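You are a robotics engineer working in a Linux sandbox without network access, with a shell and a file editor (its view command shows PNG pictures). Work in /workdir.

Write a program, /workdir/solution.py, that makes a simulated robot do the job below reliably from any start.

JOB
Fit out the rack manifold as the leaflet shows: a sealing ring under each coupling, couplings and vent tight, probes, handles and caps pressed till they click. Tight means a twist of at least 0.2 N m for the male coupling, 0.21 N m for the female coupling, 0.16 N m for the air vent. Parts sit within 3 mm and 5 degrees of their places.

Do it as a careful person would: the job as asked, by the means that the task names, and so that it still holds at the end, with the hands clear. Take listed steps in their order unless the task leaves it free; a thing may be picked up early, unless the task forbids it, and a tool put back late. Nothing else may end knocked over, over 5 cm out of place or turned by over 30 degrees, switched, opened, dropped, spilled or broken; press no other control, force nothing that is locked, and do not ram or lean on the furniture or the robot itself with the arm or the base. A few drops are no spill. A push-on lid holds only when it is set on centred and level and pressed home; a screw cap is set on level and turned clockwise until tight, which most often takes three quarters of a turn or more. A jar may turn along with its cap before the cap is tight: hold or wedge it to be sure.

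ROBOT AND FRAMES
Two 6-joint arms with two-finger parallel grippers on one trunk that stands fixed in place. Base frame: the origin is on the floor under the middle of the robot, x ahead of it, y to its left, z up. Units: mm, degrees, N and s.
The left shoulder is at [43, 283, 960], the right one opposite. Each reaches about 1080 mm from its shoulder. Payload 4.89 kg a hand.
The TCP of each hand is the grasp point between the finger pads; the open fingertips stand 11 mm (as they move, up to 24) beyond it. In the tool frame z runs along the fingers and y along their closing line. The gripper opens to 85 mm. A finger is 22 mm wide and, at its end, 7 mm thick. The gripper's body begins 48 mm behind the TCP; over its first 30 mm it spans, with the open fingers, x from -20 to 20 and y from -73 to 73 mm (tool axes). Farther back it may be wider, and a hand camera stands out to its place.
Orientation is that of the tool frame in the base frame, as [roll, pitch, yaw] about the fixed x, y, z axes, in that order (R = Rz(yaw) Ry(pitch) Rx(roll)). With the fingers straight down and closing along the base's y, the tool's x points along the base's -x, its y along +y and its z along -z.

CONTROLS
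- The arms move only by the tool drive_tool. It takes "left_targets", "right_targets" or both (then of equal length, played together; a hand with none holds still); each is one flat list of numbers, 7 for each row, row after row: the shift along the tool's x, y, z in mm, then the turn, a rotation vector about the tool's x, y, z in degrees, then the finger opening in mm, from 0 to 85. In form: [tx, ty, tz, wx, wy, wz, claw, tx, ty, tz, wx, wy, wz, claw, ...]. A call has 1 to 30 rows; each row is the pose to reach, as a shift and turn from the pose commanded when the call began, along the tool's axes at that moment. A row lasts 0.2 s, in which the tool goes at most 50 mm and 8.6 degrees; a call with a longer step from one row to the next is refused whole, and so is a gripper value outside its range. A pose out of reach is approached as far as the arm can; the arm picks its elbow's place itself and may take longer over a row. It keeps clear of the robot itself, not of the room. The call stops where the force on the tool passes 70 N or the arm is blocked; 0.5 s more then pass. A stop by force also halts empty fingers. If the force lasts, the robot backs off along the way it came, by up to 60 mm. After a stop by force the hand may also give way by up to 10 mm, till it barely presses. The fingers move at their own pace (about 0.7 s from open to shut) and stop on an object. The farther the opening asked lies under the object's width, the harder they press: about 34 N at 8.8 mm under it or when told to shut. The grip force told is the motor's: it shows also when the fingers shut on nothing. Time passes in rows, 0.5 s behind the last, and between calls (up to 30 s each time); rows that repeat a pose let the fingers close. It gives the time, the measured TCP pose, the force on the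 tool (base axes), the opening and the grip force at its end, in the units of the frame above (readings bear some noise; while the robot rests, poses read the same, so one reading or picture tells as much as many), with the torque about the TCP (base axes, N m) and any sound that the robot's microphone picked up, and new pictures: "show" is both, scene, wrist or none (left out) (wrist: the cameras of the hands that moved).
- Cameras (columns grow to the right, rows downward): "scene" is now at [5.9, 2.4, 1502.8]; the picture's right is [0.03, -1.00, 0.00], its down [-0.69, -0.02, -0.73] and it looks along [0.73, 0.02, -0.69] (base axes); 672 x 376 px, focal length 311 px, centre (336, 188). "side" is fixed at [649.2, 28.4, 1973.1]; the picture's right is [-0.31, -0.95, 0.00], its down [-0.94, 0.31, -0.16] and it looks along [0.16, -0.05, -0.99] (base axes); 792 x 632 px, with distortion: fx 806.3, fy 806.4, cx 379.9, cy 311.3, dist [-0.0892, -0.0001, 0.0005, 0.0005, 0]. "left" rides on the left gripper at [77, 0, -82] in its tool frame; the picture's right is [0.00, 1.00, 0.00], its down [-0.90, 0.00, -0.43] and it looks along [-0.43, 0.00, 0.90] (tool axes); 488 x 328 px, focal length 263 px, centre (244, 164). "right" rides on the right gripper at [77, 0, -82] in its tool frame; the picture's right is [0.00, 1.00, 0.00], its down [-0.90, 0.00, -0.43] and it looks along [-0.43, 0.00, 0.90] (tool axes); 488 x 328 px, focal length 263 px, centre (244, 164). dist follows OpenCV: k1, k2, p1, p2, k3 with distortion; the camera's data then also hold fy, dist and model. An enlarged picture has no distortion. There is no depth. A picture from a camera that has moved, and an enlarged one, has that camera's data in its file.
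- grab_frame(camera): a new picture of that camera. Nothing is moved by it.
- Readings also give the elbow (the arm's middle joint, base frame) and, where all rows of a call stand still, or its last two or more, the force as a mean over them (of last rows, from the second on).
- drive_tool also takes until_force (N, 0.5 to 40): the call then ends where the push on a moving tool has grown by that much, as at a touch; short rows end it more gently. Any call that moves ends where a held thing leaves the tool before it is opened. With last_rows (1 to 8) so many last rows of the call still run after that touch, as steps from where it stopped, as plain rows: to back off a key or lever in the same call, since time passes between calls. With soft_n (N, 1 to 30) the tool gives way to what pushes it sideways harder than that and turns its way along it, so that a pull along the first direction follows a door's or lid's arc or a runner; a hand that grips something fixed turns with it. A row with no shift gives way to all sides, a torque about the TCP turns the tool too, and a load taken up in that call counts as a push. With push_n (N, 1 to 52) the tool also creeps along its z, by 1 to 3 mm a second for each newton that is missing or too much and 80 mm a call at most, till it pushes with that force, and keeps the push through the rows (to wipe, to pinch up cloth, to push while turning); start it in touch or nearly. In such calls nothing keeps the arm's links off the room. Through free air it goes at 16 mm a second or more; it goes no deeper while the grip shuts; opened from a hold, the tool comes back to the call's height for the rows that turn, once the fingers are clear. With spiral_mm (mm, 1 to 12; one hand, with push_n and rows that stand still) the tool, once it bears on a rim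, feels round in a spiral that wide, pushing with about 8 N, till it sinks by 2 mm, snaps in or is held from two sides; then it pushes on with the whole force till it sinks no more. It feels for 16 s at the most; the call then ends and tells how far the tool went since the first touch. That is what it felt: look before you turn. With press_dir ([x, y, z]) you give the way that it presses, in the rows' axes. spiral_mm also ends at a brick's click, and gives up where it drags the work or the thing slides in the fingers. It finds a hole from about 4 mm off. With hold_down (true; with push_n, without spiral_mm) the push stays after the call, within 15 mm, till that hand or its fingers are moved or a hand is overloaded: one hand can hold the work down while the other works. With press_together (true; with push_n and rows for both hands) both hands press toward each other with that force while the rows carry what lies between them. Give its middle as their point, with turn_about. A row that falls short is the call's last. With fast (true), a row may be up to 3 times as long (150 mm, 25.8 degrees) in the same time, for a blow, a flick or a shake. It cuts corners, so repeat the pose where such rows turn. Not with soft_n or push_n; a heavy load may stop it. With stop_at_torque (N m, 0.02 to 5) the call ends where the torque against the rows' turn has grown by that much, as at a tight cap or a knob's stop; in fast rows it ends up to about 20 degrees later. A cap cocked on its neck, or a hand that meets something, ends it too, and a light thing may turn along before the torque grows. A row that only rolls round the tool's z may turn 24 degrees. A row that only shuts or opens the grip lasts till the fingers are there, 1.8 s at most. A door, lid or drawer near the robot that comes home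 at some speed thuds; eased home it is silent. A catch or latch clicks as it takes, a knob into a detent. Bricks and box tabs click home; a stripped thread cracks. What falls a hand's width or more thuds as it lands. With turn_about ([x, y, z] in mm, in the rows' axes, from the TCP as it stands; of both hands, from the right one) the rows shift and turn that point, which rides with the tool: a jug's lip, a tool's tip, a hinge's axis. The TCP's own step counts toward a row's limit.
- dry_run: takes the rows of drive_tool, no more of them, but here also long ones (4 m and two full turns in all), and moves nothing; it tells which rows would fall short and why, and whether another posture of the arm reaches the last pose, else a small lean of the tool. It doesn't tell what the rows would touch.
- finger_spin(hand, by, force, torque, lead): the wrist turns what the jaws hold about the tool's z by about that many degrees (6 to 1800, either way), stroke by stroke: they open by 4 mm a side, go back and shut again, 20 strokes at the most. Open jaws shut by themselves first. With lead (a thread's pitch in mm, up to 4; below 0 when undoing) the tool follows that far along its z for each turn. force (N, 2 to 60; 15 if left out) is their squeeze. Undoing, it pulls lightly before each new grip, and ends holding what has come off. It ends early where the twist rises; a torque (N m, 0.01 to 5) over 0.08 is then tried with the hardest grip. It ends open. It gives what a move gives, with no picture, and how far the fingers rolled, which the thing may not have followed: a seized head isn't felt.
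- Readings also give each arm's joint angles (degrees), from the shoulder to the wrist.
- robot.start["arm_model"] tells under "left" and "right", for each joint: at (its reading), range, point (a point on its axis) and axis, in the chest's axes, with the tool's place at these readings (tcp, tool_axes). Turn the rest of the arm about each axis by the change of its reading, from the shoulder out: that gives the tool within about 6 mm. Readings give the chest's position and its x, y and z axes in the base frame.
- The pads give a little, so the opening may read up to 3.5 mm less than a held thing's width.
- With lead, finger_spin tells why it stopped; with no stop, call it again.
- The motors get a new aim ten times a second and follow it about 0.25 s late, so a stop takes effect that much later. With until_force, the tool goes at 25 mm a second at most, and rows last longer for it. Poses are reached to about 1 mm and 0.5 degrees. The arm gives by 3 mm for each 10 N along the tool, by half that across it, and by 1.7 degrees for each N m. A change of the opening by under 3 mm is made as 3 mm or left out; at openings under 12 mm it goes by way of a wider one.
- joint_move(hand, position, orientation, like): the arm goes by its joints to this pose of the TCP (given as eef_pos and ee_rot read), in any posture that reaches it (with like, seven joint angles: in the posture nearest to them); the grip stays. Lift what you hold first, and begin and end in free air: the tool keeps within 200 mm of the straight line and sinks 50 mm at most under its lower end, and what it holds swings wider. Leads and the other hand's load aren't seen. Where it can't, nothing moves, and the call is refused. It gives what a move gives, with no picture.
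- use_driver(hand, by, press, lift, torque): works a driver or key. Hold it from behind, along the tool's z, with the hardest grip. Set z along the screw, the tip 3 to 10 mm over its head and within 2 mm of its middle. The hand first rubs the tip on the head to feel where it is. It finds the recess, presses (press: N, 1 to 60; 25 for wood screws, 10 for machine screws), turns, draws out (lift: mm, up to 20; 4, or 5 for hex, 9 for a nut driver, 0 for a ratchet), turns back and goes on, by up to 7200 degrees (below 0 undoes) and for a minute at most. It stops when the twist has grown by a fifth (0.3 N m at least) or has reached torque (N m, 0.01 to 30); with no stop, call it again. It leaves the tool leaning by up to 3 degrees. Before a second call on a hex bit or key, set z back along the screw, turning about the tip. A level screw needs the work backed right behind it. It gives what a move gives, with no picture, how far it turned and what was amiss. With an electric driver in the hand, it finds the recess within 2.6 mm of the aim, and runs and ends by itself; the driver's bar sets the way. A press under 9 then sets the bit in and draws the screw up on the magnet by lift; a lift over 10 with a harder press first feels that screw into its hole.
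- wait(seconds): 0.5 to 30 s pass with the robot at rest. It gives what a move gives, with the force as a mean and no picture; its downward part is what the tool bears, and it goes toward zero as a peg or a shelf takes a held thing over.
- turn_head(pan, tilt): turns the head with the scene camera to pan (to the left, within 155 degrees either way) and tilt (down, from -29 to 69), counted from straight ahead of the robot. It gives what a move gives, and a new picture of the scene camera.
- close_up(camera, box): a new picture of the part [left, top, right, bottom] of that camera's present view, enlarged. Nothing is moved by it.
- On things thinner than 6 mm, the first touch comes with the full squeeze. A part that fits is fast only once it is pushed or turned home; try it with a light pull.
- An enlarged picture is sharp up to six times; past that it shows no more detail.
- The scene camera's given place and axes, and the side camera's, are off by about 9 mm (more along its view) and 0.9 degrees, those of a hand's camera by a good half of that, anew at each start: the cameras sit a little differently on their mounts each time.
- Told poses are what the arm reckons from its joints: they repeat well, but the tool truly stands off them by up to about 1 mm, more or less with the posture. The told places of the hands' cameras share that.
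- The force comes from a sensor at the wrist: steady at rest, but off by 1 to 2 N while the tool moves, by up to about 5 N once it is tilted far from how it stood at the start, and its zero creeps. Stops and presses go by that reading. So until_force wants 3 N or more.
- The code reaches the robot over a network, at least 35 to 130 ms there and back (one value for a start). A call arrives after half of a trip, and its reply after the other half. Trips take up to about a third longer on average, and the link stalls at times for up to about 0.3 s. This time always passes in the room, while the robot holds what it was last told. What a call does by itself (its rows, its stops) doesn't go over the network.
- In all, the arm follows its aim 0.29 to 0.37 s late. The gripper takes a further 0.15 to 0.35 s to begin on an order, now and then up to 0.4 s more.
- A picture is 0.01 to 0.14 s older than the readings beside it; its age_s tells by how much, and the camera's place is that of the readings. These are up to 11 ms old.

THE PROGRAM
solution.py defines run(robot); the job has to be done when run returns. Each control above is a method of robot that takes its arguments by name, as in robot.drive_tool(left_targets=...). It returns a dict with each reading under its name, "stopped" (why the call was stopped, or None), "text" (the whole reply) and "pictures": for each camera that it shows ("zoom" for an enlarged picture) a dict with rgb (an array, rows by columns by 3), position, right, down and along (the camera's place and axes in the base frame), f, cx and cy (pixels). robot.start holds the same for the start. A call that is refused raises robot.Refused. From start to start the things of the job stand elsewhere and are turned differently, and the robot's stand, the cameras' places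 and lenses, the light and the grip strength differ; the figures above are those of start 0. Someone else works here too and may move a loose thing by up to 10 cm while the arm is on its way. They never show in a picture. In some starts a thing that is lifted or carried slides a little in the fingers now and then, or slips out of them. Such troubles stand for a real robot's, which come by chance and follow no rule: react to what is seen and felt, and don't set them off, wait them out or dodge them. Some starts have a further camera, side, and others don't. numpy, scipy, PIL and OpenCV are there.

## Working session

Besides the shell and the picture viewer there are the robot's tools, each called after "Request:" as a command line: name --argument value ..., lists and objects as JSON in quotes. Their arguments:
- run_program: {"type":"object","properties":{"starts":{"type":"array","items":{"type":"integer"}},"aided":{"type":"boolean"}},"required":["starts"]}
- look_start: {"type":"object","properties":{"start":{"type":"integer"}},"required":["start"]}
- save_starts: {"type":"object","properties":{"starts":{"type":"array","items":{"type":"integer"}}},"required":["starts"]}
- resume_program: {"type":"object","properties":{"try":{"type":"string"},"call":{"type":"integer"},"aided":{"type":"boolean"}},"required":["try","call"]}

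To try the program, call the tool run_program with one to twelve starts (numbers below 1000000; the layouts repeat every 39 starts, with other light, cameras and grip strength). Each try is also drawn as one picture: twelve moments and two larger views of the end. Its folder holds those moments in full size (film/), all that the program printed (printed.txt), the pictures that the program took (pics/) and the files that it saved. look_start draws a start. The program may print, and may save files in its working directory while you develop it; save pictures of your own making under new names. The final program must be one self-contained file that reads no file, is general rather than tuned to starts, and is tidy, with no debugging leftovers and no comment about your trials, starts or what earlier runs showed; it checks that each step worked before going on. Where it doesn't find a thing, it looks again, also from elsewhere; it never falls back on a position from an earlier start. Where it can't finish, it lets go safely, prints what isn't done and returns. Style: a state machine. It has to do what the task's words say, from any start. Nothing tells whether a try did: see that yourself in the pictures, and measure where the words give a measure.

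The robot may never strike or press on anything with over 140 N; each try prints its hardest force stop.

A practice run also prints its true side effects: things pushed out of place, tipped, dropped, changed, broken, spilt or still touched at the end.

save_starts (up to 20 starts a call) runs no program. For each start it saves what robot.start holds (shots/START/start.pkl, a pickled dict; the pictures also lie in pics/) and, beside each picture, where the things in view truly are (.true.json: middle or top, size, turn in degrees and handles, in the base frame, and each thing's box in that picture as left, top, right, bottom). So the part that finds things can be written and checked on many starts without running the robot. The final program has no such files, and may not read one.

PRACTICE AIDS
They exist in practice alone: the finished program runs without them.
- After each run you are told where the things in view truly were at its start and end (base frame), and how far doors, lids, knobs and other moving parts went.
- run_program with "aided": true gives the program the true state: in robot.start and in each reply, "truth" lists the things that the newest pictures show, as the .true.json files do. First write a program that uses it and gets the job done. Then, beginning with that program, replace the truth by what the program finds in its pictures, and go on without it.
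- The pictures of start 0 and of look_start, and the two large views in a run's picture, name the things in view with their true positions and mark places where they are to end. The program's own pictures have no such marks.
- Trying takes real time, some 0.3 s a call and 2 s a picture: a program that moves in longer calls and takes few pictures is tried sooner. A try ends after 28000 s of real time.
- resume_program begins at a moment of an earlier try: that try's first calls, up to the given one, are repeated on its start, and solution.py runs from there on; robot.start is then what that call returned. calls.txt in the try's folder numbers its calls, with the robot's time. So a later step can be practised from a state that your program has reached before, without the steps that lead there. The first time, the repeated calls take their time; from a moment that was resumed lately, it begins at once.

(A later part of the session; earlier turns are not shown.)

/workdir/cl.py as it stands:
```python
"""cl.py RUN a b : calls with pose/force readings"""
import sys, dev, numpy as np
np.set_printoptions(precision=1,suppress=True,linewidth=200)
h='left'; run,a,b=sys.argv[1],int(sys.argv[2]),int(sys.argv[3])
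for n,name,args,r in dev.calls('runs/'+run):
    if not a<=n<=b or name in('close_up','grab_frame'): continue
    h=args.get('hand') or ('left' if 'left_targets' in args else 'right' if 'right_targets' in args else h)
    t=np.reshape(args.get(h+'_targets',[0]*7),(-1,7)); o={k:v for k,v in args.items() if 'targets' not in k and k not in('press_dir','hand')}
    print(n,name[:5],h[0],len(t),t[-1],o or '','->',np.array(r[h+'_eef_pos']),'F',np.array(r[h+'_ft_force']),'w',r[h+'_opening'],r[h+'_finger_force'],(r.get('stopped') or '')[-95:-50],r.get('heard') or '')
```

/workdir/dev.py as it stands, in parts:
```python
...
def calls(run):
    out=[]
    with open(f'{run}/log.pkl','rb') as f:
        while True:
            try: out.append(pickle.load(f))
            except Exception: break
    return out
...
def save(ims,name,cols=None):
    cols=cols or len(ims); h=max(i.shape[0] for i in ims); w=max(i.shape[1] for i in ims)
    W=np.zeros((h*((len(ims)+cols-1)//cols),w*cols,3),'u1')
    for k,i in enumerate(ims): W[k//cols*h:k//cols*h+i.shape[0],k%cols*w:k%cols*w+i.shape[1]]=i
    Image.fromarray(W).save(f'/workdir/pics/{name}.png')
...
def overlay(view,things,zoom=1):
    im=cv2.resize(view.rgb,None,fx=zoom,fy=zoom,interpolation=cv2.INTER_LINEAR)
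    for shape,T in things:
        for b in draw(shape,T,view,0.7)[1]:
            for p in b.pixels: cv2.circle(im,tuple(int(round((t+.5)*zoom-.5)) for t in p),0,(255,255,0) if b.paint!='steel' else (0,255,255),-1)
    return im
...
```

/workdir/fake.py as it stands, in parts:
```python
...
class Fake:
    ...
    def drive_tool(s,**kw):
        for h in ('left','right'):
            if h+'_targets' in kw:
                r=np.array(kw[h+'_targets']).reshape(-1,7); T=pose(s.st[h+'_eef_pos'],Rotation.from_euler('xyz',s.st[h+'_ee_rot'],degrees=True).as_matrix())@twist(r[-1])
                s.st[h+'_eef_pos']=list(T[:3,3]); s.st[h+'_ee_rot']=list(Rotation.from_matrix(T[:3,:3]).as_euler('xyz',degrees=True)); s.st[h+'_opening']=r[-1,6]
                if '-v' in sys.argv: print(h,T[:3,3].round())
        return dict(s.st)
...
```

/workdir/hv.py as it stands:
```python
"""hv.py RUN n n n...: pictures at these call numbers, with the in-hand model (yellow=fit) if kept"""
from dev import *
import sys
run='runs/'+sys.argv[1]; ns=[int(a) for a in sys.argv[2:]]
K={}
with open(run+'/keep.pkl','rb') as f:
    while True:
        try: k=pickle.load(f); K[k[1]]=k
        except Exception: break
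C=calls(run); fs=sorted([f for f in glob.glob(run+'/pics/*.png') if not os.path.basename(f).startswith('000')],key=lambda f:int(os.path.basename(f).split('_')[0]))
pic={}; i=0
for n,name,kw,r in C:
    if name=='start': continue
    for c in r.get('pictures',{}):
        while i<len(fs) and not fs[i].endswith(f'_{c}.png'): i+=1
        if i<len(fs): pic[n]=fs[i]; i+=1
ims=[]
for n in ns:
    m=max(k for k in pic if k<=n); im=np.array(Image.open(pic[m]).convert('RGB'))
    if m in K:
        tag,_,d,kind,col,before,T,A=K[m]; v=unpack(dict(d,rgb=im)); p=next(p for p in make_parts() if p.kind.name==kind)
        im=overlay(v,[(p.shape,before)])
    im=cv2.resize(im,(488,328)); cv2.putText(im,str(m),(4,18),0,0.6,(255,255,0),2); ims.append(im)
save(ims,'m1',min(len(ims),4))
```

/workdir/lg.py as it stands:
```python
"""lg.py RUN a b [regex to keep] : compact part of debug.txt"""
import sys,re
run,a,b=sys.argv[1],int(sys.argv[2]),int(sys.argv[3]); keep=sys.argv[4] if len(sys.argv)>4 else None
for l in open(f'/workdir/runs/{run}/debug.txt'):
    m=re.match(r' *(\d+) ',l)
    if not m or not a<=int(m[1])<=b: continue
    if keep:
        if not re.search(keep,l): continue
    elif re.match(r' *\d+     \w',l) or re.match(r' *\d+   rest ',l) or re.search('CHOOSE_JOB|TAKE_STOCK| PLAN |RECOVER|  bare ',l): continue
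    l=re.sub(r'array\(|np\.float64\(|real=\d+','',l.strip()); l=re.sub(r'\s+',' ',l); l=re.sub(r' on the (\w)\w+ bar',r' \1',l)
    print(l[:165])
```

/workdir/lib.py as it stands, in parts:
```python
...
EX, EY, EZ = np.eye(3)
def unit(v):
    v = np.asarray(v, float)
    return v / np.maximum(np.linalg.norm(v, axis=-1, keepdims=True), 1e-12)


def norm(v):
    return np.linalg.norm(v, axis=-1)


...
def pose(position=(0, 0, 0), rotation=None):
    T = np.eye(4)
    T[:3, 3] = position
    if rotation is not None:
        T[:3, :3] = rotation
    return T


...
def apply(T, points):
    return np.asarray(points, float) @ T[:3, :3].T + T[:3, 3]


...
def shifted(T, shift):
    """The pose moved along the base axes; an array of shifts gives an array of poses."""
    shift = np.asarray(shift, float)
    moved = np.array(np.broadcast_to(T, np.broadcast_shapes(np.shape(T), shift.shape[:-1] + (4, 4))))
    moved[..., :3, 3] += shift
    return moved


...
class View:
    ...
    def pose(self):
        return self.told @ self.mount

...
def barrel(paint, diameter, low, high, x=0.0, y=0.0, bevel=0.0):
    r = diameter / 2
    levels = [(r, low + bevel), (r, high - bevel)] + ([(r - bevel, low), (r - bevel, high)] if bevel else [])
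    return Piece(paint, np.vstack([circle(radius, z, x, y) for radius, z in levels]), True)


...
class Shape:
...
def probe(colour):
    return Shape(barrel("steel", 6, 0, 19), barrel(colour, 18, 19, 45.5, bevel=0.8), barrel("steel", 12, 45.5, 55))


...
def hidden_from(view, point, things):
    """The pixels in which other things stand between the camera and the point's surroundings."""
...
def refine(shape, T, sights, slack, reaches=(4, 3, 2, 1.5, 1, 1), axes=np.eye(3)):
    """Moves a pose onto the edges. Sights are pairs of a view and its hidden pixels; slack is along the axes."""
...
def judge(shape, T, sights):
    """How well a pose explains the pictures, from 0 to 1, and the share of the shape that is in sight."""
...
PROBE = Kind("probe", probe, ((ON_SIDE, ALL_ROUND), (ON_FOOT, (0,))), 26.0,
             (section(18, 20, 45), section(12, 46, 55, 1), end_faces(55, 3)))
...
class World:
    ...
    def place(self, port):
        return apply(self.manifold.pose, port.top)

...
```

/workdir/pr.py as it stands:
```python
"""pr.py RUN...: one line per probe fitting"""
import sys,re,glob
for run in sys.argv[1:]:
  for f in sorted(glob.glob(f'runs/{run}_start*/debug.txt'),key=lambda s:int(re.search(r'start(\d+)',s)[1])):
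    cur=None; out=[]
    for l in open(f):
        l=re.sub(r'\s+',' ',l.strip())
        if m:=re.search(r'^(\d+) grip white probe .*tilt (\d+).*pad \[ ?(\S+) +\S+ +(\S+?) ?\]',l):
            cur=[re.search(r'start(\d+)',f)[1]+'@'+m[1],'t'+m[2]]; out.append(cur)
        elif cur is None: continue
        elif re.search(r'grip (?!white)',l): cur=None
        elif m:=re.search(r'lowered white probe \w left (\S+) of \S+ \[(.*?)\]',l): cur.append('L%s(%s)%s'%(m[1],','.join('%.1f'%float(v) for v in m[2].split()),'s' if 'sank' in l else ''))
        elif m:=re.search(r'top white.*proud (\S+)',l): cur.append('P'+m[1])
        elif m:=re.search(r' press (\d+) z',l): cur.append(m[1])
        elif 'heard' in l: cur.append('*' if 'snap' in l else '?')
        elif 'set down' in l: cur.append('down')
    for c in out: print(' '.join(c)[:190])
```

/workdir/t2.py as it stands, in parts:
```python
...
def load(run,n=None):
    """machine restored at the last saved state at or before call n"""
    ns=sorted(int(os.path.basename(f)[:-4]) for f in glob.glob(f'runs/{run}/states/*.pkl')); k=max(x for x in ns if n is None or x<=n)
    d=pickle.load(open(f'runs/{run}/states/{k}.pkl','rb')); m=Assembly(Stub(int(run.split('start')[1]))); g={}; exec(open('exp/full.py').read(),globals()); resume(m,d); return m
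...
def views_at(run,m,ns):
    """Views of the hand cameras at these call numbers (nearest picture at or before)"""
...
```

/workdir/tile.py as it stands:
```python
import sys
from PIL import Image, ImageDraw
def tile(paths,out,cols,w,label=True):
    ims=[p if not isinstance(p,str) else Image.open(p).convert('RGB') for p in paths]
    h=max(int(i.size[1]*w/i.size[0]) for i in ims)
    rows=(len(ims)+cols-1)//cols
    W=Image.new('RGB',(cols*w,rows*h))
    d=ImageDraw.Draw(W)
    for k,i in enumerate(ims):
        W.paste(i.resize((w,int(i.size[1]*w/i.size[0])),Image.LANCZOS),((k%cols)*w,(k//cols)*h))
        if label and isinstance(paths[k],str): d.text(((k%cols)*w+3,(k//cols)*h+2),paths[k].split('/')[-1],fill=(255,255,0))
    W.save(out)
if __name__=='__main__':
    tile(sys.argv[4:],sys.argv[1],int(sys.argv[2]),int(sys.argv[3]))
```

```bash
cd /workdir && sed -i 's/lowered white probe \\w left (\\S+) of \\S+ \\\[(.\*?)\\\]/lowered white probe.*? left (\\S+) of \\S+ \\[(.*?)\\]/' pr.py && python3 pr.py 023 024 | grep -v down; grep -h "lowered white" runs/024_start38/debug.txt | head -3
```

```text
4@830 t30 L13.8(0.2,-0.0) L11.0(-0.0,0.4) P6.5 * 15 P0.6
4@924 t30 L18.3(0.4,-0.2) L13.7(0.2,0.0) L5.5(-0.2,0.2)s P5.8 15 * 25 P0.3
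5@793 t40 L19.9(-0.3,-0.4) L19.6(-0.7,-0.1) L10.5(-1.9,1.8)s P11.0 15 25 35 45 52 P8.3 15 25 35 45 * 52 P-0.2
5@885 t30 L15.0(-0.4,-0.0) L8.5(-0.5,0.3) P6.2 15 * 25 P-0.1
6@820 t30 L18.7(0.3,0.1) L18.4(0.2,0.5) L6.2(-0.1,0.7)s P5.1 15 * 25 P-0.2
6@866 t40 L17.8(-0.5,-0.1) L9.6(-0.3,0.1) P8.8 15 * 25 P-0.4
7@805 t50 L17.4(-0.4,0.2) L12.6(0.6,0.3) P14.0 15 25 35 * 45 P-0.2
7@856 t30 L13.3(0.1,0.1) P12.6 15 * 25 P-0.4
10@786 t30 L17.7(-0.1,-0.1) L17.1(-0.0,-0.0) L5.5(-0.6,1.1)s P5.6 15 * 25 P-0.1
10@858 t60 L17.1(-0.2,0.4) L5.7(-0.2,0.0) P6.4 15 * 25 P-0.3
12@732 t30 L18.2(-0.5,-0.0) L10.4(-0.1,0.2) P6.5 15 * 25 P-0.0
12@780 t30 L14.1(-0.3,-0.4) L9.4(-0.3,-0.1) P8.8 15 25 * 35 P-0.0
14@866 t40 L18.2(0.5,0.3) L18.0(0.6,0.6) L6.4(-0.1,-0.5)s P5.7 15 * 25 P-0.4
14@922 t50 L18.6(0.4,-0.1) L15.4(-0.2,-0.4) L5.3(0.4,0.8)s P4.8 15 * 25 P-0.3
15@775 t60 L13.7(0.0,0.2) L8.1(0.1,0.1) P6.3 15 * 25 P-0.2
15@823 t30 L18.3(0.1,-0.1) L18.4(0.2,0.1) L10.4(-0.0,0.2)s P10.2 15 25 * 35 P-0.1
17@838 t30 L17.7(0.2,0.2) L16.0(-0.1,0.4) L4.2(0.8,0.9)s P4.5 15 * 25 P-0.0
17@887 t30 L12.6(-0.0,-0.8) P9.8 15 * 25 P-0.1
18@871 t60 L13.8(0.6,0.0) L8.8(0.4,0.0) P8.1 15 * 25 P0.2
18@940 t30 L17.9(0.5,0.0) L12.6(0.3,-0.4) P11.4 15 * 25 P-0.3
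19@1047 t60 L17.7(-0.6,0.3) L17.3(-0.8,0.5) L5.0(-2.8,-0.0)s P5.9 15 * 25 P-0.3
19@1125 t30 L13.5(-0.0,0.2) L12.9(-0.0,0.2) P12.0 15 * 25 P0.0
20@872 t50 L17.5(0.1,0.6) L10.3(0.2,0.5) P6.8 15 * 25 P-0.1
20@954 t30 L18.2(0.3,0.6) L13.9(-0.1,0.4) L6.3(0.1,1.7)s P6.4 15 25 35 * 45 P-0.1
22@686 t40 L13.9(0.1,-0.1) L5.7(0.1,0.1) P4.9 * 15 P-0.0
22@737 t30 L13.3(0.1,-0.1) P12.8 15 * 25 P-0.0
24@935 t30 L17.4(0.3,-0.2) L13.3(0.1,-0.2) P13.0 15 * 25 P-0.2
24@1000 t30 L18.0(0.1,0.1) L8.2(0.3,0.0) P6.3 15 * 25 P-0.2
26@736 t30 L20.5(0.1,0.3) L20.4(0.3,0.4) L11.3(3.7,3.1)s P12.9 15 25 35 45 52 P11.1 15 25 35 45 52 P4.6 15 25 35 45 52 P4.5
26@1113 t30 *
26@1668 t40 L11.3(-0.3,-0.2) P6.4 * 15 P0.8
27@747 t40 L18.9(0.5,0.5) L14.9(0.1,0.5) L8.6(2.3,0.2)s P7.3 15 25 35 45 52 P5.6 15 25 35 45 52 P5.4 15 25 35 45 52 P5.2
27@1097 t40 * L18.3(-0.9,0.3) L18.2(-1.1,0.0) L17.9(-0.2,-1.7)s P0.0 P0.0
28@675 t40 L14.8(0.1,0.1) L7.8(0.1,-0.2) P6.8 15 25 * 35 P-0.1
28@722 t30 L18.3(-0.1,0.3) L8.7(-0.2,0.6) P6.6 15 * 25 P-0.1
29@780 t30 L18.9(0.1,0.2) L15.5(0.3,0.6) L6.4(1.2,0.7)s P5.9 15 25 * 35 P-0.2
29@828 t50 L14.9(0.2,-0.1) L11.9(0.2,-0.2) P10.3 15 * 25 P-0.3
31@906 t60 L19.5(0.3,0.5) L11.3(0.2,0.6) P9.1 15 * 25 P-0.4
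31@959 t30 L14.0(0.5,-0.5) L5.9(0.4,-0.6) P6.0 15 * 25 P0.2
32@958 t60 L12.8(-0.1,-0.3) P12.5 15 * 25 P-0.2
32@999 t30 L17.2(-0.2,0.1) L14.7(-0.2,0.2) L5.1(-0.3,0.9)s P5.5 * 15 P0.9
33@769 t60 L17.8(0.1,0.1) L12.0(0.3,0.2) P12.6 15 * 25 P-0.2
33@826 t30 L18.0(0.1,-0.3) L12.9(0.2,-0.4) P12.2 15 * 25 P-0.1
34@808 t60 L17.7(0.7,0.8) L6.5(0.3,0.7) P6.1 15 * 25 P-0.1
34@886 t30 L18.2(0.8,-0.3) L10.5(0.9,-0.8) P6.5 15 * 25 P-0.1
36@753 t30 L18.1(0.1,-0.1) L9.6(0.0,0.5) P8.2 15 25 * 35 P-0.0
36@830 t30 L18.2(-0.3,0.3) L16.2(-0.2,0.3) L5.7(0.2,0.8)s P5.5 15 * 25 P-0.1
38@763 t60 L13.0(0.4,-0.1) P12.2 15 * 25 P-0.1
38@808 t30 L18.3(-0.2,0.1) L14.3(0.1,-0.1) L5.7(-1.1,-0.5)s P5.9 15 * 25 P-0.4
 773   lowered white probe on the return bar left 13.0 of 19.8 [ 0.37 -0.05] F [1.5 0.4 2.9] 
 817   lowered white probe on the supply bar left 18.3 of 19.8 [-0.23  0.09] F [1.6 1.8 2.2] 
 819   lowered white probe on the supply bar left 14.3 of 19.8 [ 0.07 -0.11] F [1.2 2.  1.4] 
```

```bash
cd /workdir && cat t2.py dev.py | cut -c1-220; sed -n 20,40p hv.py | cut -c1-220; grep -n "^def \|^class " src/e_fitting.py src/j_survey.py src/g_world.py src/c_camera.py | cut -d: -f3- | cut -c1-130; ls runs/024_start26/states | sort -n | awk '$1+0>735 && $1+0<935' | tr '\n' ' '
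```

```text
from dev import *
import sys,lib,time
exec(open('exp/devtools.py').read())
class Stub:
    def __init__(s,n): s.start=pickle.load(open(f'/workdir/shots/{n%39}/start.pkl','rb'))
def load(run,n=None):
    """machine restored at the last saved state at or before call n"""
    ns=sorted(int(os.path.basename(f)[:-4]) for f in glob.glob(f'runs/{run}/states/*.pkl')); k=max(x for x in ns if n is None or x<=n)
    d=pickle.load(open(f'runs/{run}/states/{k}.pkl','rb')); m=Assembly(Stub(int(run.split('start')[1]))); g={}; exec(open('exp/full.py').read(),globals()); resume(m,d); return m
def show(W):
    for p in W.parts: print(p.name, None if p.pose is None else (p.middle, p.pose[:3,2], round(float(p.quality),2)))
def views_at(run,m,ns):
    """Views of the hand cameras at these call numbers (nearest picture at or before)"""
    pf=picfiles('runs/'+run); out=[]; keep=dict(m.link.readings); st={}
    for n,name,kw,r in calls('runs/'+run):
        st.update({k:v for k,v in r.items() if k!='pictures'})
        if n in ns and n in pf and kw.get('camera') in('left','right'):
            p=dict(list(r['pictures'].values())[0]); p['rgb']=np.array(Image.open(pf[n]).convert('RGB'))
            m.link.readings.update(st); a=m.arms[kw['camera']=='right']; out.append(a.camera.develop(p))
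    m.link.readings=keep
    return out
"""offline helpers"""
import pickle, glob, json, os
from PIL import Image
from lib import *
from tile import tile
np.set_printoptions(precision=2,suppress=True,linewidth=170)
def calls(run):
    out=[]
    with open(f'{run}/log.pkl','rb') as f:
        while True:
            try: out.append(pickle.load(f))
            except Exception: break
    return out
def tool_pose(st,h): return pose(st[h+'_eef_pos'],Rotation.from_euler('xyz',st[h+'_ee_rot'],degrees=True).as_matrix())
def shots(run):
    """list of (call no, camera, picture dict with rgb, state, file)"""
    files=[f for f in sorted(glob.glob(f'{run}/pics/*.png'),key=lambda f:int(os.path.basename(f).split('_')[0])) if not os.path.basename(f).startswith('000')]
    out=[]; st={}
    for n,name,kw,r in calls(run):
        st=dict(st); st.update({k:v for k,v in r.items() if k!='pictures'})
        if name=='start': continue
        for c,p in r.get('pictures',{}).items():
            f=next(f for f in files if f.endswith(f'_{c}.png')); files.remove(f)
            p=dict(p); p['rgb']=np.array(Image.open(f).convert('RGB'))
            out.append((n,kw.get('camera',c),p,st,f))
    return out
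def rect(view,origin,ex,ey,xr,yr,s,grid=10,gain=1.0):
    """picture on the plane origin + a*ex + b*ey; a to the right, b up"""
    a=np.arange(xr[0],xr[1],1/s); b=np.arange(yr[1],yr[0],-1/s)
    P=np.asarray(origin)+a[None,:,None]*np.asarray(ex)+b[:,None,None]*np.asarray(ey)
    im=sample(view.rgb,view.project(P)); im=(255*(im/255.)**(1/gain)).astype('u1')
    if grid:
        o=im.copy()
        for v in range(int(np.ceil(xr[0]/grid))*grid,int(xr[1]),grid):
            x=int(round((v-xr[0])*s)); cv2.line(o,(x,0),(x,im.shape[0]),(255,255,0) if v else (255,0,255),1)
        for v in range(int(np.ceil(yr[0]/grid))*grid,int(yr[1]),grid):
            y=int(round((yr[1]-v)*s)); cv2.line(o,(0,y),(im.shape[1],y),(255,255,0) if v else (255,0,255),1)
        im=cv2.addWeighted(im,0.75,o,0.25,0)
        st=grid*(2 if grid*s<32 else 1)
        for v in range(int(np.ceil(xr[0]/st))*st,int(xr[1]),st): cv2.putText(im,str(v),(int((v-xr[0])*s)-8,10),0,0.33,(255,255,0),1)
        for v in range(int(np.ceil(yr[0]/st))*st,int(yr[1]),st): cv2.putText(im,str(v),(0,int((yr[1]-v)*s)+3),0,0.33,(255,255,0),1)
    return im
def save(ims,name,cols=None):
    cols=cols or len(ims); h=max(i.shape[0] for i in ims); w=max(i.shape[1] for i in ims)
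    W=np.zeros((h*((len(ims)+cols-1)//cols),w*cols,3),'u1')
    for k,i in enumerate(ims): W[k//cols*h:k//cols*h+i.shape[0],k%cols*w:k%cols*w+i.shape[1]]=i
    Image.fromarray(W).save(f'/workdir/pics/{name}.png')
MOUNT0={'right':twist([-5.98,.16,-7.89,.04,-.24,-.33]),'left':twist([-1.2,.3,-11.5,-.72,-.05,-.13])}
def views0(run): return [View(s[2],MOUNT0.get(s[1])) for s in shots(run)]
def ld(f,mount=None):
    p=json.load(open(f+'.json')); p['rgb']=np.array(Image.open(f+'.png').convert('RGB')); return View(p,mount)
def tri(*obs):
    A=np.zeros((3,3)); b=np.zeros(3)
    for v,p in obs:
        d=v.rays(np.array(p,float)); Q=np.eye(3)-np.outer(d,d); A+=Q; b+=Q@v.eye
    x=np.linalg.solve(A,b); return x,max(norm(np.cross(v.rays(np.array(p,float)),x-v.eye)) for v,p in obs).round(1)
def overlay(view,things,zoom=1):
    im=cv2.resize(view.rgb,None,fx=zoom,fy=zoom,interpolation=cv2.INTER_LINEAR)
    for shape,T in things:
        for b in draw(shape,T,view,0.7)[1]:
            for p in b.pixels: cv2.circle(im,tuple(int(round((t+.5)*zoom-.5)) for t in p),0,(255,255,0) if b.paint!='steel' else (0,255,255),-1)
    return im
def unpack(d):
    v=View.__new__(View); v.__dict__.update(d); v.gripper=[Thing(n,Shape(*[Piece(*p) for p in ps]),T) for n,T,ps in d['gripper']]; return v
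def picfiles(run):
    """call number -> picture file"""
    fs=sorted([f for f in glob.glob(run+'/pics/*.png') if not os.path.basename(f).startswith('000')],key=lambda f:int(os.path.basename(f).split('_')[0]))
    pic={}; i=0
    for n,name,kw,r in calls(run):
        if name=='start': continue
        for c in r.get('pictures',{}):
            while i<len(fs) and not fs[i].endswith(f'_{c}.png'): i+=1
            if i<len(fs): pic[n]=fs[i]; i+=1
    return pic
def keeps(run):
    out=[]
    with open(run+'/keep.pkl','rb') as f:
        while True:
            try: out.append(pickle.load(f))
            except Exception: return out
    if m in K:
        tag,_,d,kind,col,before,T,A=K[m]; v=unpack(dict(d,rgb=im)); p=next(p for p in make_parts() if p.kind.name==kind)
        im=overlay(v,[(p.shape,before)])
    im=cv2.resize(im,(488,328)); cv2.putText(im,str(m),(4,18),0,0.6,(255,255,0),2); ims.append(im)
save(ims,'m1',min(len(ims),4))
def hull_of(view, points):
def fill(image, pixels, value):
def cover(view, lumps, margin):
def lookup(image, pixels, outside=0):
def hidden_from(view, point, things):
class Border:
def draw(shape, T, view, spacing):
class Match:
def match(border, T, reach, hidden=None):
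def adjust(misses, start, slack, weights, noise):
def refine(shape, T, sights, slack, reaches=(4, 3, 2, 1.5, 1, 1), axes=np.eye(3)):
def judge(shape, T, sights):
def stand_out(shape, poses, sights):
def search(shape, starts, shifts, sights, keep):
def level_shifts(reach, step):
def find_upright(shape, T, sights, reach, yaws=(0,)):
def find_rims(view, centre, rims, reach, hidden):
def spot_manifold(world, views):
def sight_ports(arm, ports, reach):
def solve_mount(arm, sightings):
def find_manifold(arm):
def fingertips_on(arm, point):
def touch_down(arm, T, give):
def touch_level(arm):
def touch_table(arm, spot):
def calibrate(arm):
def reconcile(world, findings):
def overview(arm):
def mosaic(views, paint, z, low, high, step):
def spot_faces(world, views, paint, height, half, yaws, most, edge_only=False):
def find_fixtures(world, views):
def inspect(arm, point):
def leads(world, views):
def hiding_places(world):
class World:
def is_reversed(cap, sights):
class View:
def colour_balance(rgb):
def sample(image, pixels):
def find_edges(image, pixels, normals, reach):
768.pkl 769.pkl 790.pkl 791.pkl 812.pkl 815.pkl 856.pkl 863.pkl 912.pkl 929.pkl 932.pkl 
```

```bash
cd /workdir && cat > t25.py <<'E'
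from t2 import *
ims=[]
for run,n,ns in (('024_start26',912,(925,927,929)),('024_start27',898,(906,908,910))):
    m=load(run,n); W=m.world; job=next(j for j in m.jobs if j.kind is PROBE)
    vs=views_at(run,m,ns); S=W.manifold.pose@job.seat
    sights=[(v,hidden_from(v,S[:3,3]+40*EZ,[])) for v in vs]
    T=refine(probe('steel'),shifted(S,4*EZ),sights,(3,3,3,5,5,0.01),(5,4,3,2,1.5,1,1))
    print(run,'foot',(T-S)[:3,3],'body foot',apply(T,19*EZ)-apply(S,19*EZ),'axis deg',T[:3,2]*57.3,judge(probe('steel'),T,sights))
    well=Shape(barrel('steel',16.06,0,14))
    Wp=pose(W.place(job.port)-14*EZ)
    ims+=[overlay(v,[(probe('white'),T),(well,Wp)]) for v in vs]
save([cv2.resize(i,(488,328)) for i in ims],'m1',3)
E
python3 t25.py
```

```text
024_start26 foot [0.56 0.35 3.97] body foot [ 1.07 -0.01  3.96] axis deg [ 1.52 -1.11 57.27] (np.float64(0.5934866487145994), np.float64(1.0))
024_start27 foot [ 0.22 -1.71  4.25] body foot [ 1.   -1.98  4.23] axis deg [ 2.34 -0.82 57.25] (np.float64(0.6205608702654977), np.float64(1.0))
```

View /workdir/pics/m1.png

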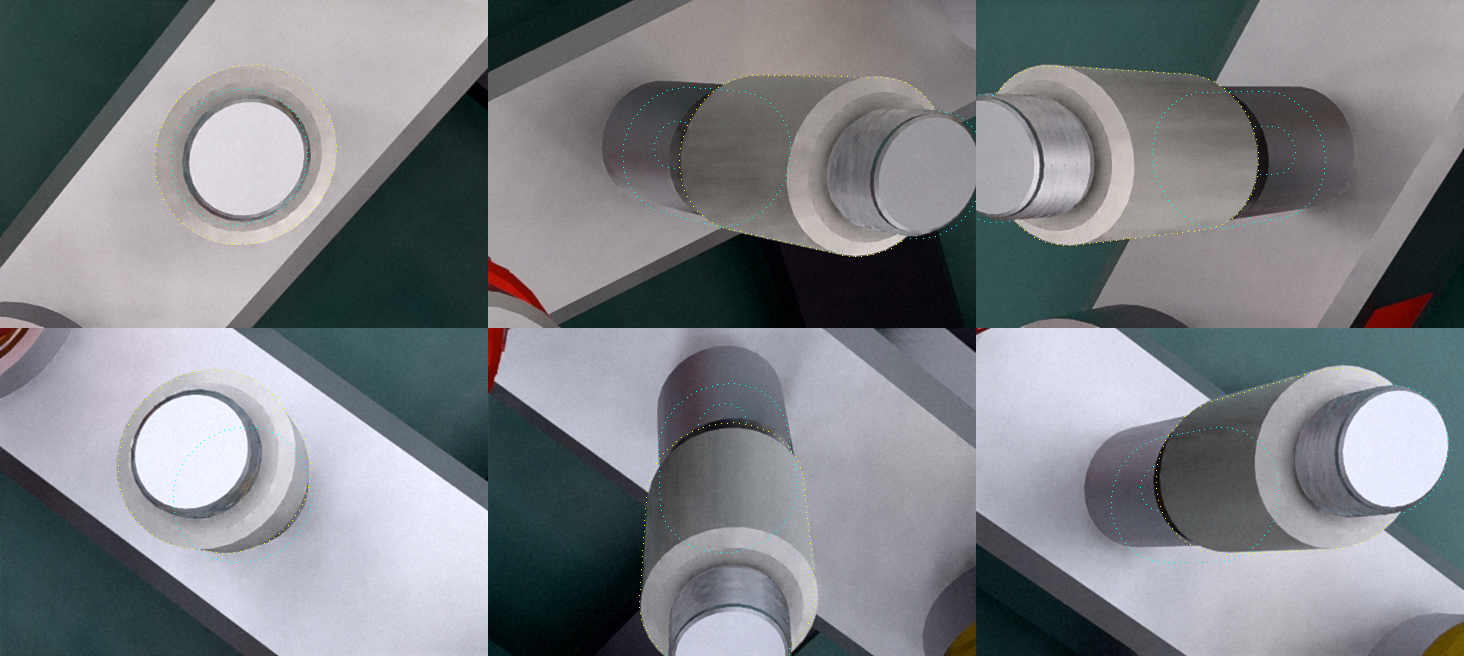

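```bash
cd /workdir && python3 lg.py 024_start27 1075 1135 | cut -c1-170; python3 cl.py 024_start27 1100 1116 | cut -c1-190; echo; python3 lg.py 024_start26 1100 1125 | cut -c1-170; python3 cl.py 024_start26 1117 1123 | cut -c1-190
```

```text
1079 LOCATE left white probe r t=1900 
1087 ends white probe 0.77 0.57 q 0.71 0.62
1087 located white probe ([865.57, 378.68, 758.85]), [-0.98, 0.2 , -0. ]), 0.71)
1087 FIT left t=1908 
1089 place white probe r [ 1.88 -1.01 0. ] q 0.31
1091 pre-grasp white probe q 0.72 seen 1.00 moved 0.7 turn 1.2
1097 grip white probe width 17.6 of 18 force 28.2 tilt 40 cost 6.6 patch on pad [-2. -0. -1.5] miss [-0.35 -0.14 0.53]
1100 in hand white probe q 0.27 near 0.30 far 0.28 shift 0.4 [-0.26 -0.16 0.53] axis [ 0. 0.47 -0. ]
1101 heard snap
1102 in hand white probe q 0.25 near 0.27 far 0.27 shift 0.6 [-0.43 -0.09 -0.07] axis [ 0.14 0.49 -0.17]
1107 lowered white probe r left 18.3 of 19.8 [-0.9 0.33] F [ 0. -0.6 2. ]
1109 lowered white probe r left 18.2 of 19.8 [-1.1 0.03] F [ 0.6 -2.4 4.6]
1110 lowered white probe r left 17.9 of 19.8 [-0.2 -1.67] F [-0.6 -0.4 2.9] it sank and bears again, or is
1113 FEEL_SEAT left white probe r t=1954 
1119 top white probe r proud 0.0
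1119 PRESS left t=1968 
1120 CHECK_HOME left t=1969 
1126 top white probe r proud 0.0
1127 LOCATE left white probe s t=1981 
1127 SEARCH left t=1981 
1127 SURVEY left t=1981 
1101 drive l 26 [ -95.   411.1 -129.6    9.7  -64.6  107.5    9. ]  -> [615.1   6.8 883.5] F [-1.   1.1 26.6] w 17.6 27.3  snap
1103 drive l 2 [7.7 0.  6.4 0.  0.  0.  9. ]  -> [615.7   6.9 874. ] F [-0.8 -0.7 26.8] w 17.6 27.0  
1104 drive l 2 [ 2.9  1.2  3.2 -0.3  0.7  0.3  9. ]  -> [615.3   6.8 871.7] F [ 0.3 -0.5 31.1] w 17.6 26.8  
1105 drive l 2 [ 1.9  1.   2.6 -0.3  0.4  0.2  9. ]  -> [613.4   9.4 858. ] F [-0.1 -1.9  6.3] w 11.1 16.9  
1106 drive l 2 [-2.9 -0.4 -2.5  0.1 -0.3 -0.2  9. ]  -> [613.3   9.5 858. ] F [ 1.3 -3.4 -3. ] w 11.1 22.2  
1107 drive l 28 [21.1 -0.2 18.1  0.   0.   0.   9. ] {'until_force': 4} -> [613.2   9.4 858. ] F [ 0.  -0.6  2. ] w 11.1 22.1  much as was asked; the commanded pose now li 
1108 drive l 5 [0. 0. 0. 0. 0. 0. 9.] {'push_n': 10} -> [613.    9.1 857.9] F [-0.8 -1.  11.7] w 11.1 22.1  
1109 drive l 1 [-2.3  0.  -1.9  0.   0.   0.   9. ]  -> [613.    9.1 857.9] F [ 0.6 -2.4  4.6] w 11.1 22.6  
1110 drive l 2 [0. 0. 0. 0. 0. 0. 9.] {'push_n': 10, 'spiral_mm': 4} -> [613.9   7.4 857.6] F [-0.6 -0.4  2.9] w 10.8 22.0  it sank and bears again, or is held from two 
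1111 drive l 2 [ 0.   0.   0.   0.   0.   0.  20.8]  -> [613.9   7.3 857.5] F [ 0.5 -0.1 -1.3] w 21.3 0.1  
1112 drive l 2 [-6.2  0.1 -5.1  0.   0.   0.  20.8]  -> [613.9   7.5 865.2] F [ 1.  -0.4 -1.6] w 21.3 0.1  
1113 drive l 3 [-25.6   0.3 -21.2   0.    0.    0.   20.8]  -> [614.    7.7 898.7] F [ 0.7 -0.9 -2.3] w 21.3 0.1  
1114 drive l 16 [-17.8   0.3  12.3   4.7  50.2   8.8   0. ]  -> [621.6  27.5 904.9] F [ 0.  -0.1  0. ] w 0.0 32.1  
1115 drive l 2 [0. 0. 8. 0. 0. 0. 0.]  -> [621.5  27.4 896.5] F [ 0.3  0.2 -0.3] w 0.0 32.0  
1116 drive l 2 [ 0.3  0.1 -0.1  0.  -0.1 -0.   0. ]  -> [621.5  27.4 896.7] F [ 0.3 -0.3 -0.3] w 0.0 31.9  

1103 ends white probe 0.83 0.22 q 0.69 0.60
1103 located white probe ([823.94, 446.95, 758.86]), [ 0.22, -0.97, 0. ]), 0.68)
1103 FIT left t=1933 
1105 place white probe r [-0.91 -1.69 0. ] q 0.33
1107 pre-grasp white probe q 0.68 seen 1.00 moved 0.1 turn 2.1
1113 grip white probe width 17.6 of 18 force 26.3 tilt 30 cost 5.8 patch on pad [-0. 0. -1.5] miss [ 0.09 -0.42 -0.68]
1116 in hand white probe q 0.28 near 0.32 far 0.31 shift 0.7 [-0.08 -0.18 0.71] axis [-0.08 -0.53 0.15]
1117 heard snap
1118 in hand white probe q 0.06 near 0.06 far 0.08 shift 0.9 [ 0.58 -0.15 0.52] axis [-0.01 0.18 0.02]
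1122 SETBACK FIT white probe r | the left arm was stopped: stopped in row 2 (left hand): the held thing left the tool; the commanded pose is now the measured one
1122 SEARCH left t=1962 
1117 drive l 22 [-279.5 -124.8 -202.6   14.1  -84.    51.5    9. ]  -> [781.9  69.5 881.1] F [-3.3  1.9 21.5] w 17.6 26.3  snap
1119 drive l 2 [8.7 0.  5.  0.  0.  0.  9. ]  -> [782.4  69.7 871.7] F [-2.   0.9 21.5] w 17.6 26.3  
1120 wait l 1 [0 0 0 0 0 0 0] {'seconds': 0.5} -> [782.4  69.7 871.6] F [-1.9  1.1 21.6] w 17.6 25.6  
1121 drive l 2 [ 3.   0.1  2.3  0.2  0.2 -0.1  9. ]  -> [782.3  69.4 869.2] F [-1.7  1.9 25.8] w 17.6 25.4  
1122 drive l 2 [ 2.   0.1  1.5  0.2  0.3 -0.1  9. ]  -> [782.8  69.4 861.1] F [0.1 0.6 0.8] w 11.2 17.9  in row 2 (left hand): the held thing left th 
1123 drive l 17 [ -71.5  -61.4 -119.3   28.    55.    49.5   85. ]  -> [772.3 158.3 983.7] F [ 0.4 -0.1 -0.3] w 85.1 0.0  
```

```bash
cd /workdir && python3 cl.py 024_start27 758 780 | cut -c1-150; echo; python3 cl.py 024_start38 773 784 | cut -c1-150; grep -n "def fingertips_on" -A32 src/j_survey.py | cut -d- -f2-
```

```text
758 drive l 28 [21.2 -0.  18.   0.   0.   0.   9. ] {'until_force': 4} -> [632.1  42.1 857.9] F [ 0.9 -1.3  0.4] w 17.6 31.4  much as was asked; the c
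759 drive l 5 [0. 0. 0. 0. 0. 0. 9.] {'push_n': 10} -> [631.8  42.3 853.8] F [ 2.4 -0.2  6.8] w 17.6 30.8  
760 drive l 1 [-2.3  0.  -1.9  0.   0.   0.   9. ]  -> [631.7  42.1 853.9] F [3.4 0.6 0.8] w 17.6 30.6  
761 drive l 2 [0. 0. 0. 0. 0. 0. 9.] {'push_n': 10, 'spiral_mm': 4} -> [633.9  41.8 847.6] F [ 0.3 -0.8  1.6] w 17.6 31.5  it sank and bears again, or
762 drive l 2 [ 0.   0.   0.   0.   0.   0.  27.6]  -> [633.9  41.9 847.6] F [-0.3 -1.4  0.9] w 27.5 0.1  
763 drive l 2 [-6.2 -0.2 -5.1  0.   0.   0.  27.6]  -> [633.9  42.  855.3] F [ 0.  -1.5 -0.1] w 27.5 0.0  
764 drive l 3 [-26.6  -0.7 -21.6   0.    0.    0.   27.6]  -> [633.5  42.1 889.9] F [-0.2 -1.5 -0.3] w 27.5 0.0  
765 drive l 19 [-24.2  -2.3   6.3  21.8  47.8  48.4   0. ]  -> [619.2  27.2 904.3] F [ 0.2 -0.2 -0.3] w 0.0 32.7  
766 drive l 2 [0. 0. 8. 0. 0. 0. 0.]  -> [619.4  27.3 896.6] F [-0.6 -0.8  0.5] w 0.0 33.3  
767 drive l 30 [ 0.   0.  35.7  0.   0.   0.   0. ] {'until_force': 4} -> [619.2  27.1 880.2] F [-0.3  0.   0.8] w 0.0 32.9  much as was asked; the co
768 drive l 6 [0. 0. 0. 0. 0. 0. 0.] {'push_n': 15} -> [619.2  26.9 879.7] F [-3.3  1.4 15.2] w 0.0 31.4  
769 drive l 1 [ 0.   0.  -4.5  0.   0.   0.   0. ]  -> [619.3  26.9 879.8] F [-1.1  0.5  4.4] w 0.0 33.0  
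770 drive l 6 [0. 0. 0. 0. 0. 0. 0.] {'push_n': 25} -> [619.2  26.9 879.6] F [-5.4  3.3 25.3] w 0.0 30.9  
771 drive l 1 [ 0.   0.  -7.5  0.   0.   0.   0. ]  -> [619.2  26.9 879.7] F [-1.4  1.3  8.9] w 0.0 33.3  
772 drive l 6 [0. 0. 0. 0. 0. 0. 0.] {'push_n': 35} -> [619.1  26.9 879.5] F [-6.8  4.2 34.2] w 0.0 31.0  
773 drive l 1 [  0.    0.  -10.5   0.    0.    0.    0. ]  -> [619.2  26.9 879.4] F [-2.   1.2 12.7] w 0.0 31.1  
774 drive l 6 [0. 0. 0. 0. 0. 0. 0.] {'push_n': 45} -> [619.1  26.9 879.2] F [-9.2  5.5 44.1] w 0.0 30.7  
775 drive l 1 [  0.    0.  -13.5   0.    0.    0.    0. ]  -> [619.   26.9 878.4] F [-2.3 -0.7 16.8] w 0.0 30.9  
776 drive l 6 [0. 0. 0. 0. 0. 0. 0.] {'push_n': 52} -> [618.9  26.8 878.2] F [-11.4   6.2  52.5] w 0.0 31.1  
777 drive l 1 [  0.    0.  -15.6   0.    0.    0.    0. ]  -> [619.   26.8 878.3] F [-3.2  1.5 19.3] w 0.0 30.7  
778 drive l 2 [ 0.  0. -6.  0.  0.  0.  0.]  -> [619.   26.8 878.3] F [-0.6  0.3  6.7] w 0.0 33.0  
779 wait l 1 [0 0 0 0 0 0 0] {'seconds': 0.5} -> [619.   26.8 878.3] F [-0.5  0.2  6.4] w 0.0 33.1  
780 drive l 2 [-0.1  0.  -5.9  0.   0.   0.   0. ]  -> [619.2  27.1 881.3] F [ 0.  -1.  -0.7] w 0.0 32.8  

773 drive l 28 [13.9  0.2 24.1  0.   0.   0.   9. ] {'until_force': 4} -> [657.7 -77.3 856.5] F [1.5 0.4 2.9] w 17.8 34.5  much as was asked; the comm
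774 drive l 2 [ 0.   0.   0.   0.   0.   0.  27.8]  -> [657.7 -77.3 856.5] F [0.9 1.2 2.2] w 27.8 0.1  
775 drive l 2 [-4.  -0.1 -6.9  0.   0.   0.  27.8]  -> [657.8 -77.4 865.1] F [0.6 0.6 1.5] w 27.8 0.0  
776 drive l 3 [-14.8  -0.3 -25.5   0.    0.    0.   27.8]  -> [657.6 -77.2 894.3] F [1.2 1.3 1.9] w 27.8 0.0  
777 drive l 12 [-18.3  -0.2  -1.8  -9.   29.1 -31.8   0. ]  -> [670.  -85.5 905.2] F [0.4 0.1 0.8] w 0.0 35.8  
778 drive l 2 [0. 0. 8. 0. 0. 0. 0.]  -> [670.  -85.4 897.6] F [ 1.  -0.3  1.4] w 0.0 35.7  
779 drive l 2 [ 0.2  0.1  0.5  0.1  0.  -0.1  0. ]  -> [669.9 -85.3 896.8] F [0.6 0.  1.5] w 0.0 35.1  
780 drive l 30 [-0.2  0.  35.4 -0.1 -0.   0.1  0. ] {'until_force': 4} -> [670.1 -85.5 885.1] F [0.7 0.  2. ] w 0.0 33.9  much as was asked; the comma
781 drive l 6 [0. 0. 0. 0. 0. 0. 0.] {'push_n': 15} -> [670.3 -85.3 877.6] F [-0.3  0.3 13.2] w 0.0 33.8  
782 drive l 1 [ 0.  -0.  -4.5  0.   0.   0.   0. ]  -> [669.7 -85.5 877.5] F [1.3 0.  5.9] w 0.0 33.8  
783 drive l 6 [0. 0. 0. 0. 0. 0. 0.] {'push_n': 25} -> [670.1 -85.9 872.7] F [-3.8  2.9 24.8] w 0.0 34.2  snap
784 drive l 1 [ 0.  -0.  -7.5  0.   0.   0.   0. ]  -> [670.1 -85.7 872.7] F [-1.  -0.7 11.3] w 0.0 34.2  
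78:def fingertips_on(arm, point):
    """The handiest pose with the closed fingertips on this point, or None."""
    poses = shifted(spins(15) @ fingers_down(finger_tip(0) * EZ), point)
    usable = poses[arm.model.reaches(shifted(poses, 22 * EZ), 3)]
    for T in sorted(usable, key=arm.effort):
        if arm.room([T], 0, arm.world.known(), spacing=7.0, fingers=False) > 6:
            return T
    return None


def touch_down(arm, T, give):
    """Lowers the fingertips from over this pose; returns how much higher than it they touched."""
    arm.settle(shifted(T, give * EZ))
    if not arm.feel(shifted(T, -give * EZ), 4, 1.2):
        return -math.inf
    return arm.pose[2, 3] - T[2, 3]


def touch_level(arm):
    """Takes the table's height from a touch on the manifold; returns the point that was touched."""
    world = arm.world
    for port in [*WELLS.values(), *VALVES.values()]:
        T = fingertips_on(arm, world.place(port))
        if T is not None:
            arm.travel(shifted(T, 22 * EZ), 0)
            error = touch_down(arm, T, 10)
            arm.rise(30)
            if math.isfinite(error):
                world.level += error
                world.move_manifold(shifted(world.manifold.pose, error * EZ))
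                return world.place(port)
    return world.manifold.middle
```

```bash
cd /workdir && cat > t25.py <<'E'
from dev import *
rows=[]
for run in sorted(glob.glob('runs/02[34]_start*')):
    st={}
    for n,name,kw,r in calls(run):
        prev=dict(st); st.update({k:v for k,v in r.items() if k!='pictures'})
        if kw.get('push_n',0)>=15 and not r.get('stopped'):
            h='left' if 'left_targets' in kw else 'right'; p=np.array(st[h+'_eef_pos']); F=np.array(st[h+'_ft_force'])
            base=np.array([43,283*(1 if h=='left' else -1),0]); out=unit((p-base)*(1,1,0)); side=np.cross(EZ,out)
            if F[2]>0.7*kw['push_n']: rows.append((norm((p-base)[:2]),kw['push_n'],F@out/F[2],F@side/F[2]*(1 if h=='left' else -1),(p-np.array(prev[h+'_eef_pos']))@out,p[2]))
R=np.array(rows)
for lo,hi in ((500,600),(600,660),(660,720),(720,780),(780,830),(830,900)):
  for f in ((15,15),(25,52)):
    k=(R[:,0]>=lo)&(R[:,0]<hi)&(R[:,1]>=f[0])&(R[:,1]<=f[1])
    if k.sum(): print(lo,hi,f,k.sum(),'radial %.2f±%.2f side %.2f±%.2f drift %.2f'%(R[k,2].mean(),R[k,2].std(),R[k,3].mean(),R[k,3].std(),R[k,4].mean()))
E
python3 t25.py; cat build.py | head -40; cat exp/full.py | head -60
```

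```text
500 600 (15, 15) 3 radial -0.21±0.03 side 0.04±0.02 drift 0.21
500 600 (25, 52) 5 radial -0.25±0.05 side 0.02±0.05 drift -0.17
600 660 (15, 15) 13 radial -0.18±0.09 side 0.03±0.05 drift 0.25
600 660 (25, 52) 24 radial -0.23±0.06 side 0.03±0.03 drift -0.08
660 720 (15, 15) 32 radial -0.15±0.11 side 0.03±0.07 drift 0.15
660 720 (25, 52) 37 radial -0.19±0.08 side 0.03±0.05 drift 0.02
720 780 (15, 15) 65 radial -0.18±0.10 side 0.03±0.06 drift 0.18
720 780 (25, 52) 74 radial -0.21±0.06 side 0.02±0.05 drift -0.04
780 830 (15, 15) 54 radial -0.15±0.10 side 0.01±0.07 drift 0.23
780 830 (25, 52) 61 radial -0.21±0.07 side 0.02±0.05 drift -0.09
830 900 (15, 15) 16 radial -0.15±0.09 side -0.01±0.07 drift 0.12
830 900 (25, 52) 13 radial -0.16±0.06 side 0.00±0.05 drift -0.10
"""build.py                -> final solution.py (debug lines stripped)
   build.py dev [RUN N] [STOP-expr] -> state machine with logging; RUN N resumes from runs/RUN/states/N.pkl
   build.py exp/x.py       -> experiment.   Always writes lib.py (sources) for offline use."""
import glob, sys, re
src=''.join(open(f).read() for f in sorted(glob.glob('/workdir/src/*.py')))
open('/workdir/lib.py','w').write(src)
a=sys.argv[1:]
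if not a:
    src=''.join(l for l in src.splitlines(True) if not l.strip().startswith('if DEBUG')).replace('DEBUG = False\n\n\n','')
    assert 'DEBUG' not in src
else:
    src+='\n\n'+open('/workdir/exp/devtools.py').read()+'\n\n'+open('/workdir/exp/full.py').read()
    if a[0]=='dev':
        a=a[1:]
        if len(a)>=2: src+=f"RESUME='/workdir/runs/{a[0]}/states/{a[1]}.pkl'\n"; a=a[2:]
        if a: src+=f"STOP=lambda m,state: {a[0]}\n"
    else: src+='\n\n'+open(a[0]).read()
open('/workdir/solution.py','w').write(src.rstrip()+'\n')
def keep(tag,view,part,before,T,tool):
    _pickle.dump((tag,_LOG[1]._n,{k:v for k,v in pack(view).items() if k!='rgb'},part.kind.name,part.colour,before,T,tool),_KEEP); _KEEP.flush()
def stock(m):
    for p in m.world.loose(): log('   ',p.name, None if p.pose is None else (p.middle.round(1), p.pose[:3,2], round(float(p.quality),2)))
_last=[None]
def trace(m,state):
    if state is State.TAKE_STOCK and _last[0] is state: return
    _last[0]=state
    log(state.name,m.arm.name,m.job if state in (State.LOCATE,State.FEEL_SEAT) else '','t=%.0f'%m.link.readings['clock'],'real=%.0f'%(_time.time()-_LOG[1]._t))
    if state in (State.CHOOSE_JOB,State.SURVEY,State.RECOVER):
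        d=snapshot(m.world,m.arms,_LOG[1]._n); P=m.world.parts
        d['jobs']=[dict(part=j.part and P.index(j.part),done=j.done,setbacks=j.setbacks,moves=j.moves,searches=j.searches,tries=j.tries,clicked=j.clicked) for j in m.jobs]
        d['m']=dict(state=state.name,arm=m.arms.index(m.arm),job=m.job and m.jobs.index(m.job),part=m.part and P.index(m.part),surveyed=m.surveyed,widths=[a.grip_width for a in m.arms],hold=m.pick and m.part.kind.holds.index(m.pick.hold) if m.pick and m.pick.hold in m.part.kind.holds else None)
        _os.makedirs('states',exist_ok=True); _pickle.dump(d,open(f'states/{d["n"]}.pkl','wb'))
    if STOP and STOP(m,state): raise SystemExit
def resume(m,d):
    restore(d,m.world,m.arms); P=m.world.parts; e=d['m']
    for j,v in zip(m.jobs,d['jobs']): j.__dict__.update(v); j.part=None if v['part'] is None else P[v['part']]; j.setbacks=j.moves=j.searches=0
    m.arm=m.arms[e['arm']]; m.job=None if e['job'] is None else m.jobs[e['job']]; m.part=None if e['part'] is None else P[e['part']]
    m.findings={a:None for a in m.arms}; m.levelled=True; m.surveyed=e['surveyed']
    for a,w in zip(m.arms,e['widths']): a.grip_width=w
    if e['hold'] is not None: m.pick=Pick(m.part.kind.holds[e['hold']],None,EZ,0,None,0)
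    return State[e['state']]
STOP=None; RESUME=None
def run(robot):
    global _KEEP
    d=_pickle.load(open(RESUME,'rb')) if RESUME else None
    robot=Rec(robot,d['n'] if d else 0); _LOG[:]=open('debug.txt','w'),robot; _KEEP=open('keep.pkl','wb')
    m=Assembly(robot)
    if d:
        first=resume(m,d); real=m.spot_manifold
        def once(): m.spot_manifold=real; return first
        m.spot_manifold=once
    import contextlib,io
    try:
        with contextlib.redirect_stdout(io.StringIO()): m.run()
    except SystemExit: pass
    print('left:',[str(j) for j in m.jobs if not j.done][:3],'setbacks',m.setbacks)
```

```bash
cd /workdir; cat > solution.py <<'E'
import numpy as np
from scipy.spatial.transform import Rotation
def run(robot):
    s=robot.start; p=np.array(s['left_eef_pos']); R=Rotation.from_euler('xyz',s['left_ee_rot'],degrees=True).as_matrix()
    out=(p-(43,283,0))*(1,1,0); out/=np.linalg.norm(out); side=np.cross((0,0,1),out)
    def say(tag,r):
        F=np.array(r['left_ft_force']); d=np.array(r['left_eef_pos'])-p
        print(tag,'F rad %.1f side %.1f z %.1f'%(F@out,F@side,F[2]),'| d rad %.1f side %.1f z %.1f'%(d@out,d@side,d[2]),r.get('heard') or '',(r['stopped'] or '')[:60])
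    def push(f,lean,**k):
        d=np.array([0,0,-1.])-lean*out; d/=np.linalg.norm(d)
        try: r=robot.drive_tool(left_targets=[0,0,0,0,0,0,0]*6,push_n=f,press_dir=(d@R).tolist(),**k)
        except robot.Refused as e: print('refused',e); return
        say(f'push {f} lean {lean} {k}',r)
        say('   ease',robot.drive_tool(left_targets=[*(-0.5*f*d@R),0,0,0,0]*3))
    push(15,0); push(15,0.1); push(15,0.2); push(25,0.1); push(25,0.2); push(25,0.3); push(35,0.1); push(45,0.1); push(45,0.2); push(45,0.0); push(35,0,soft_n=1)
E
```

```text
(no output)
```

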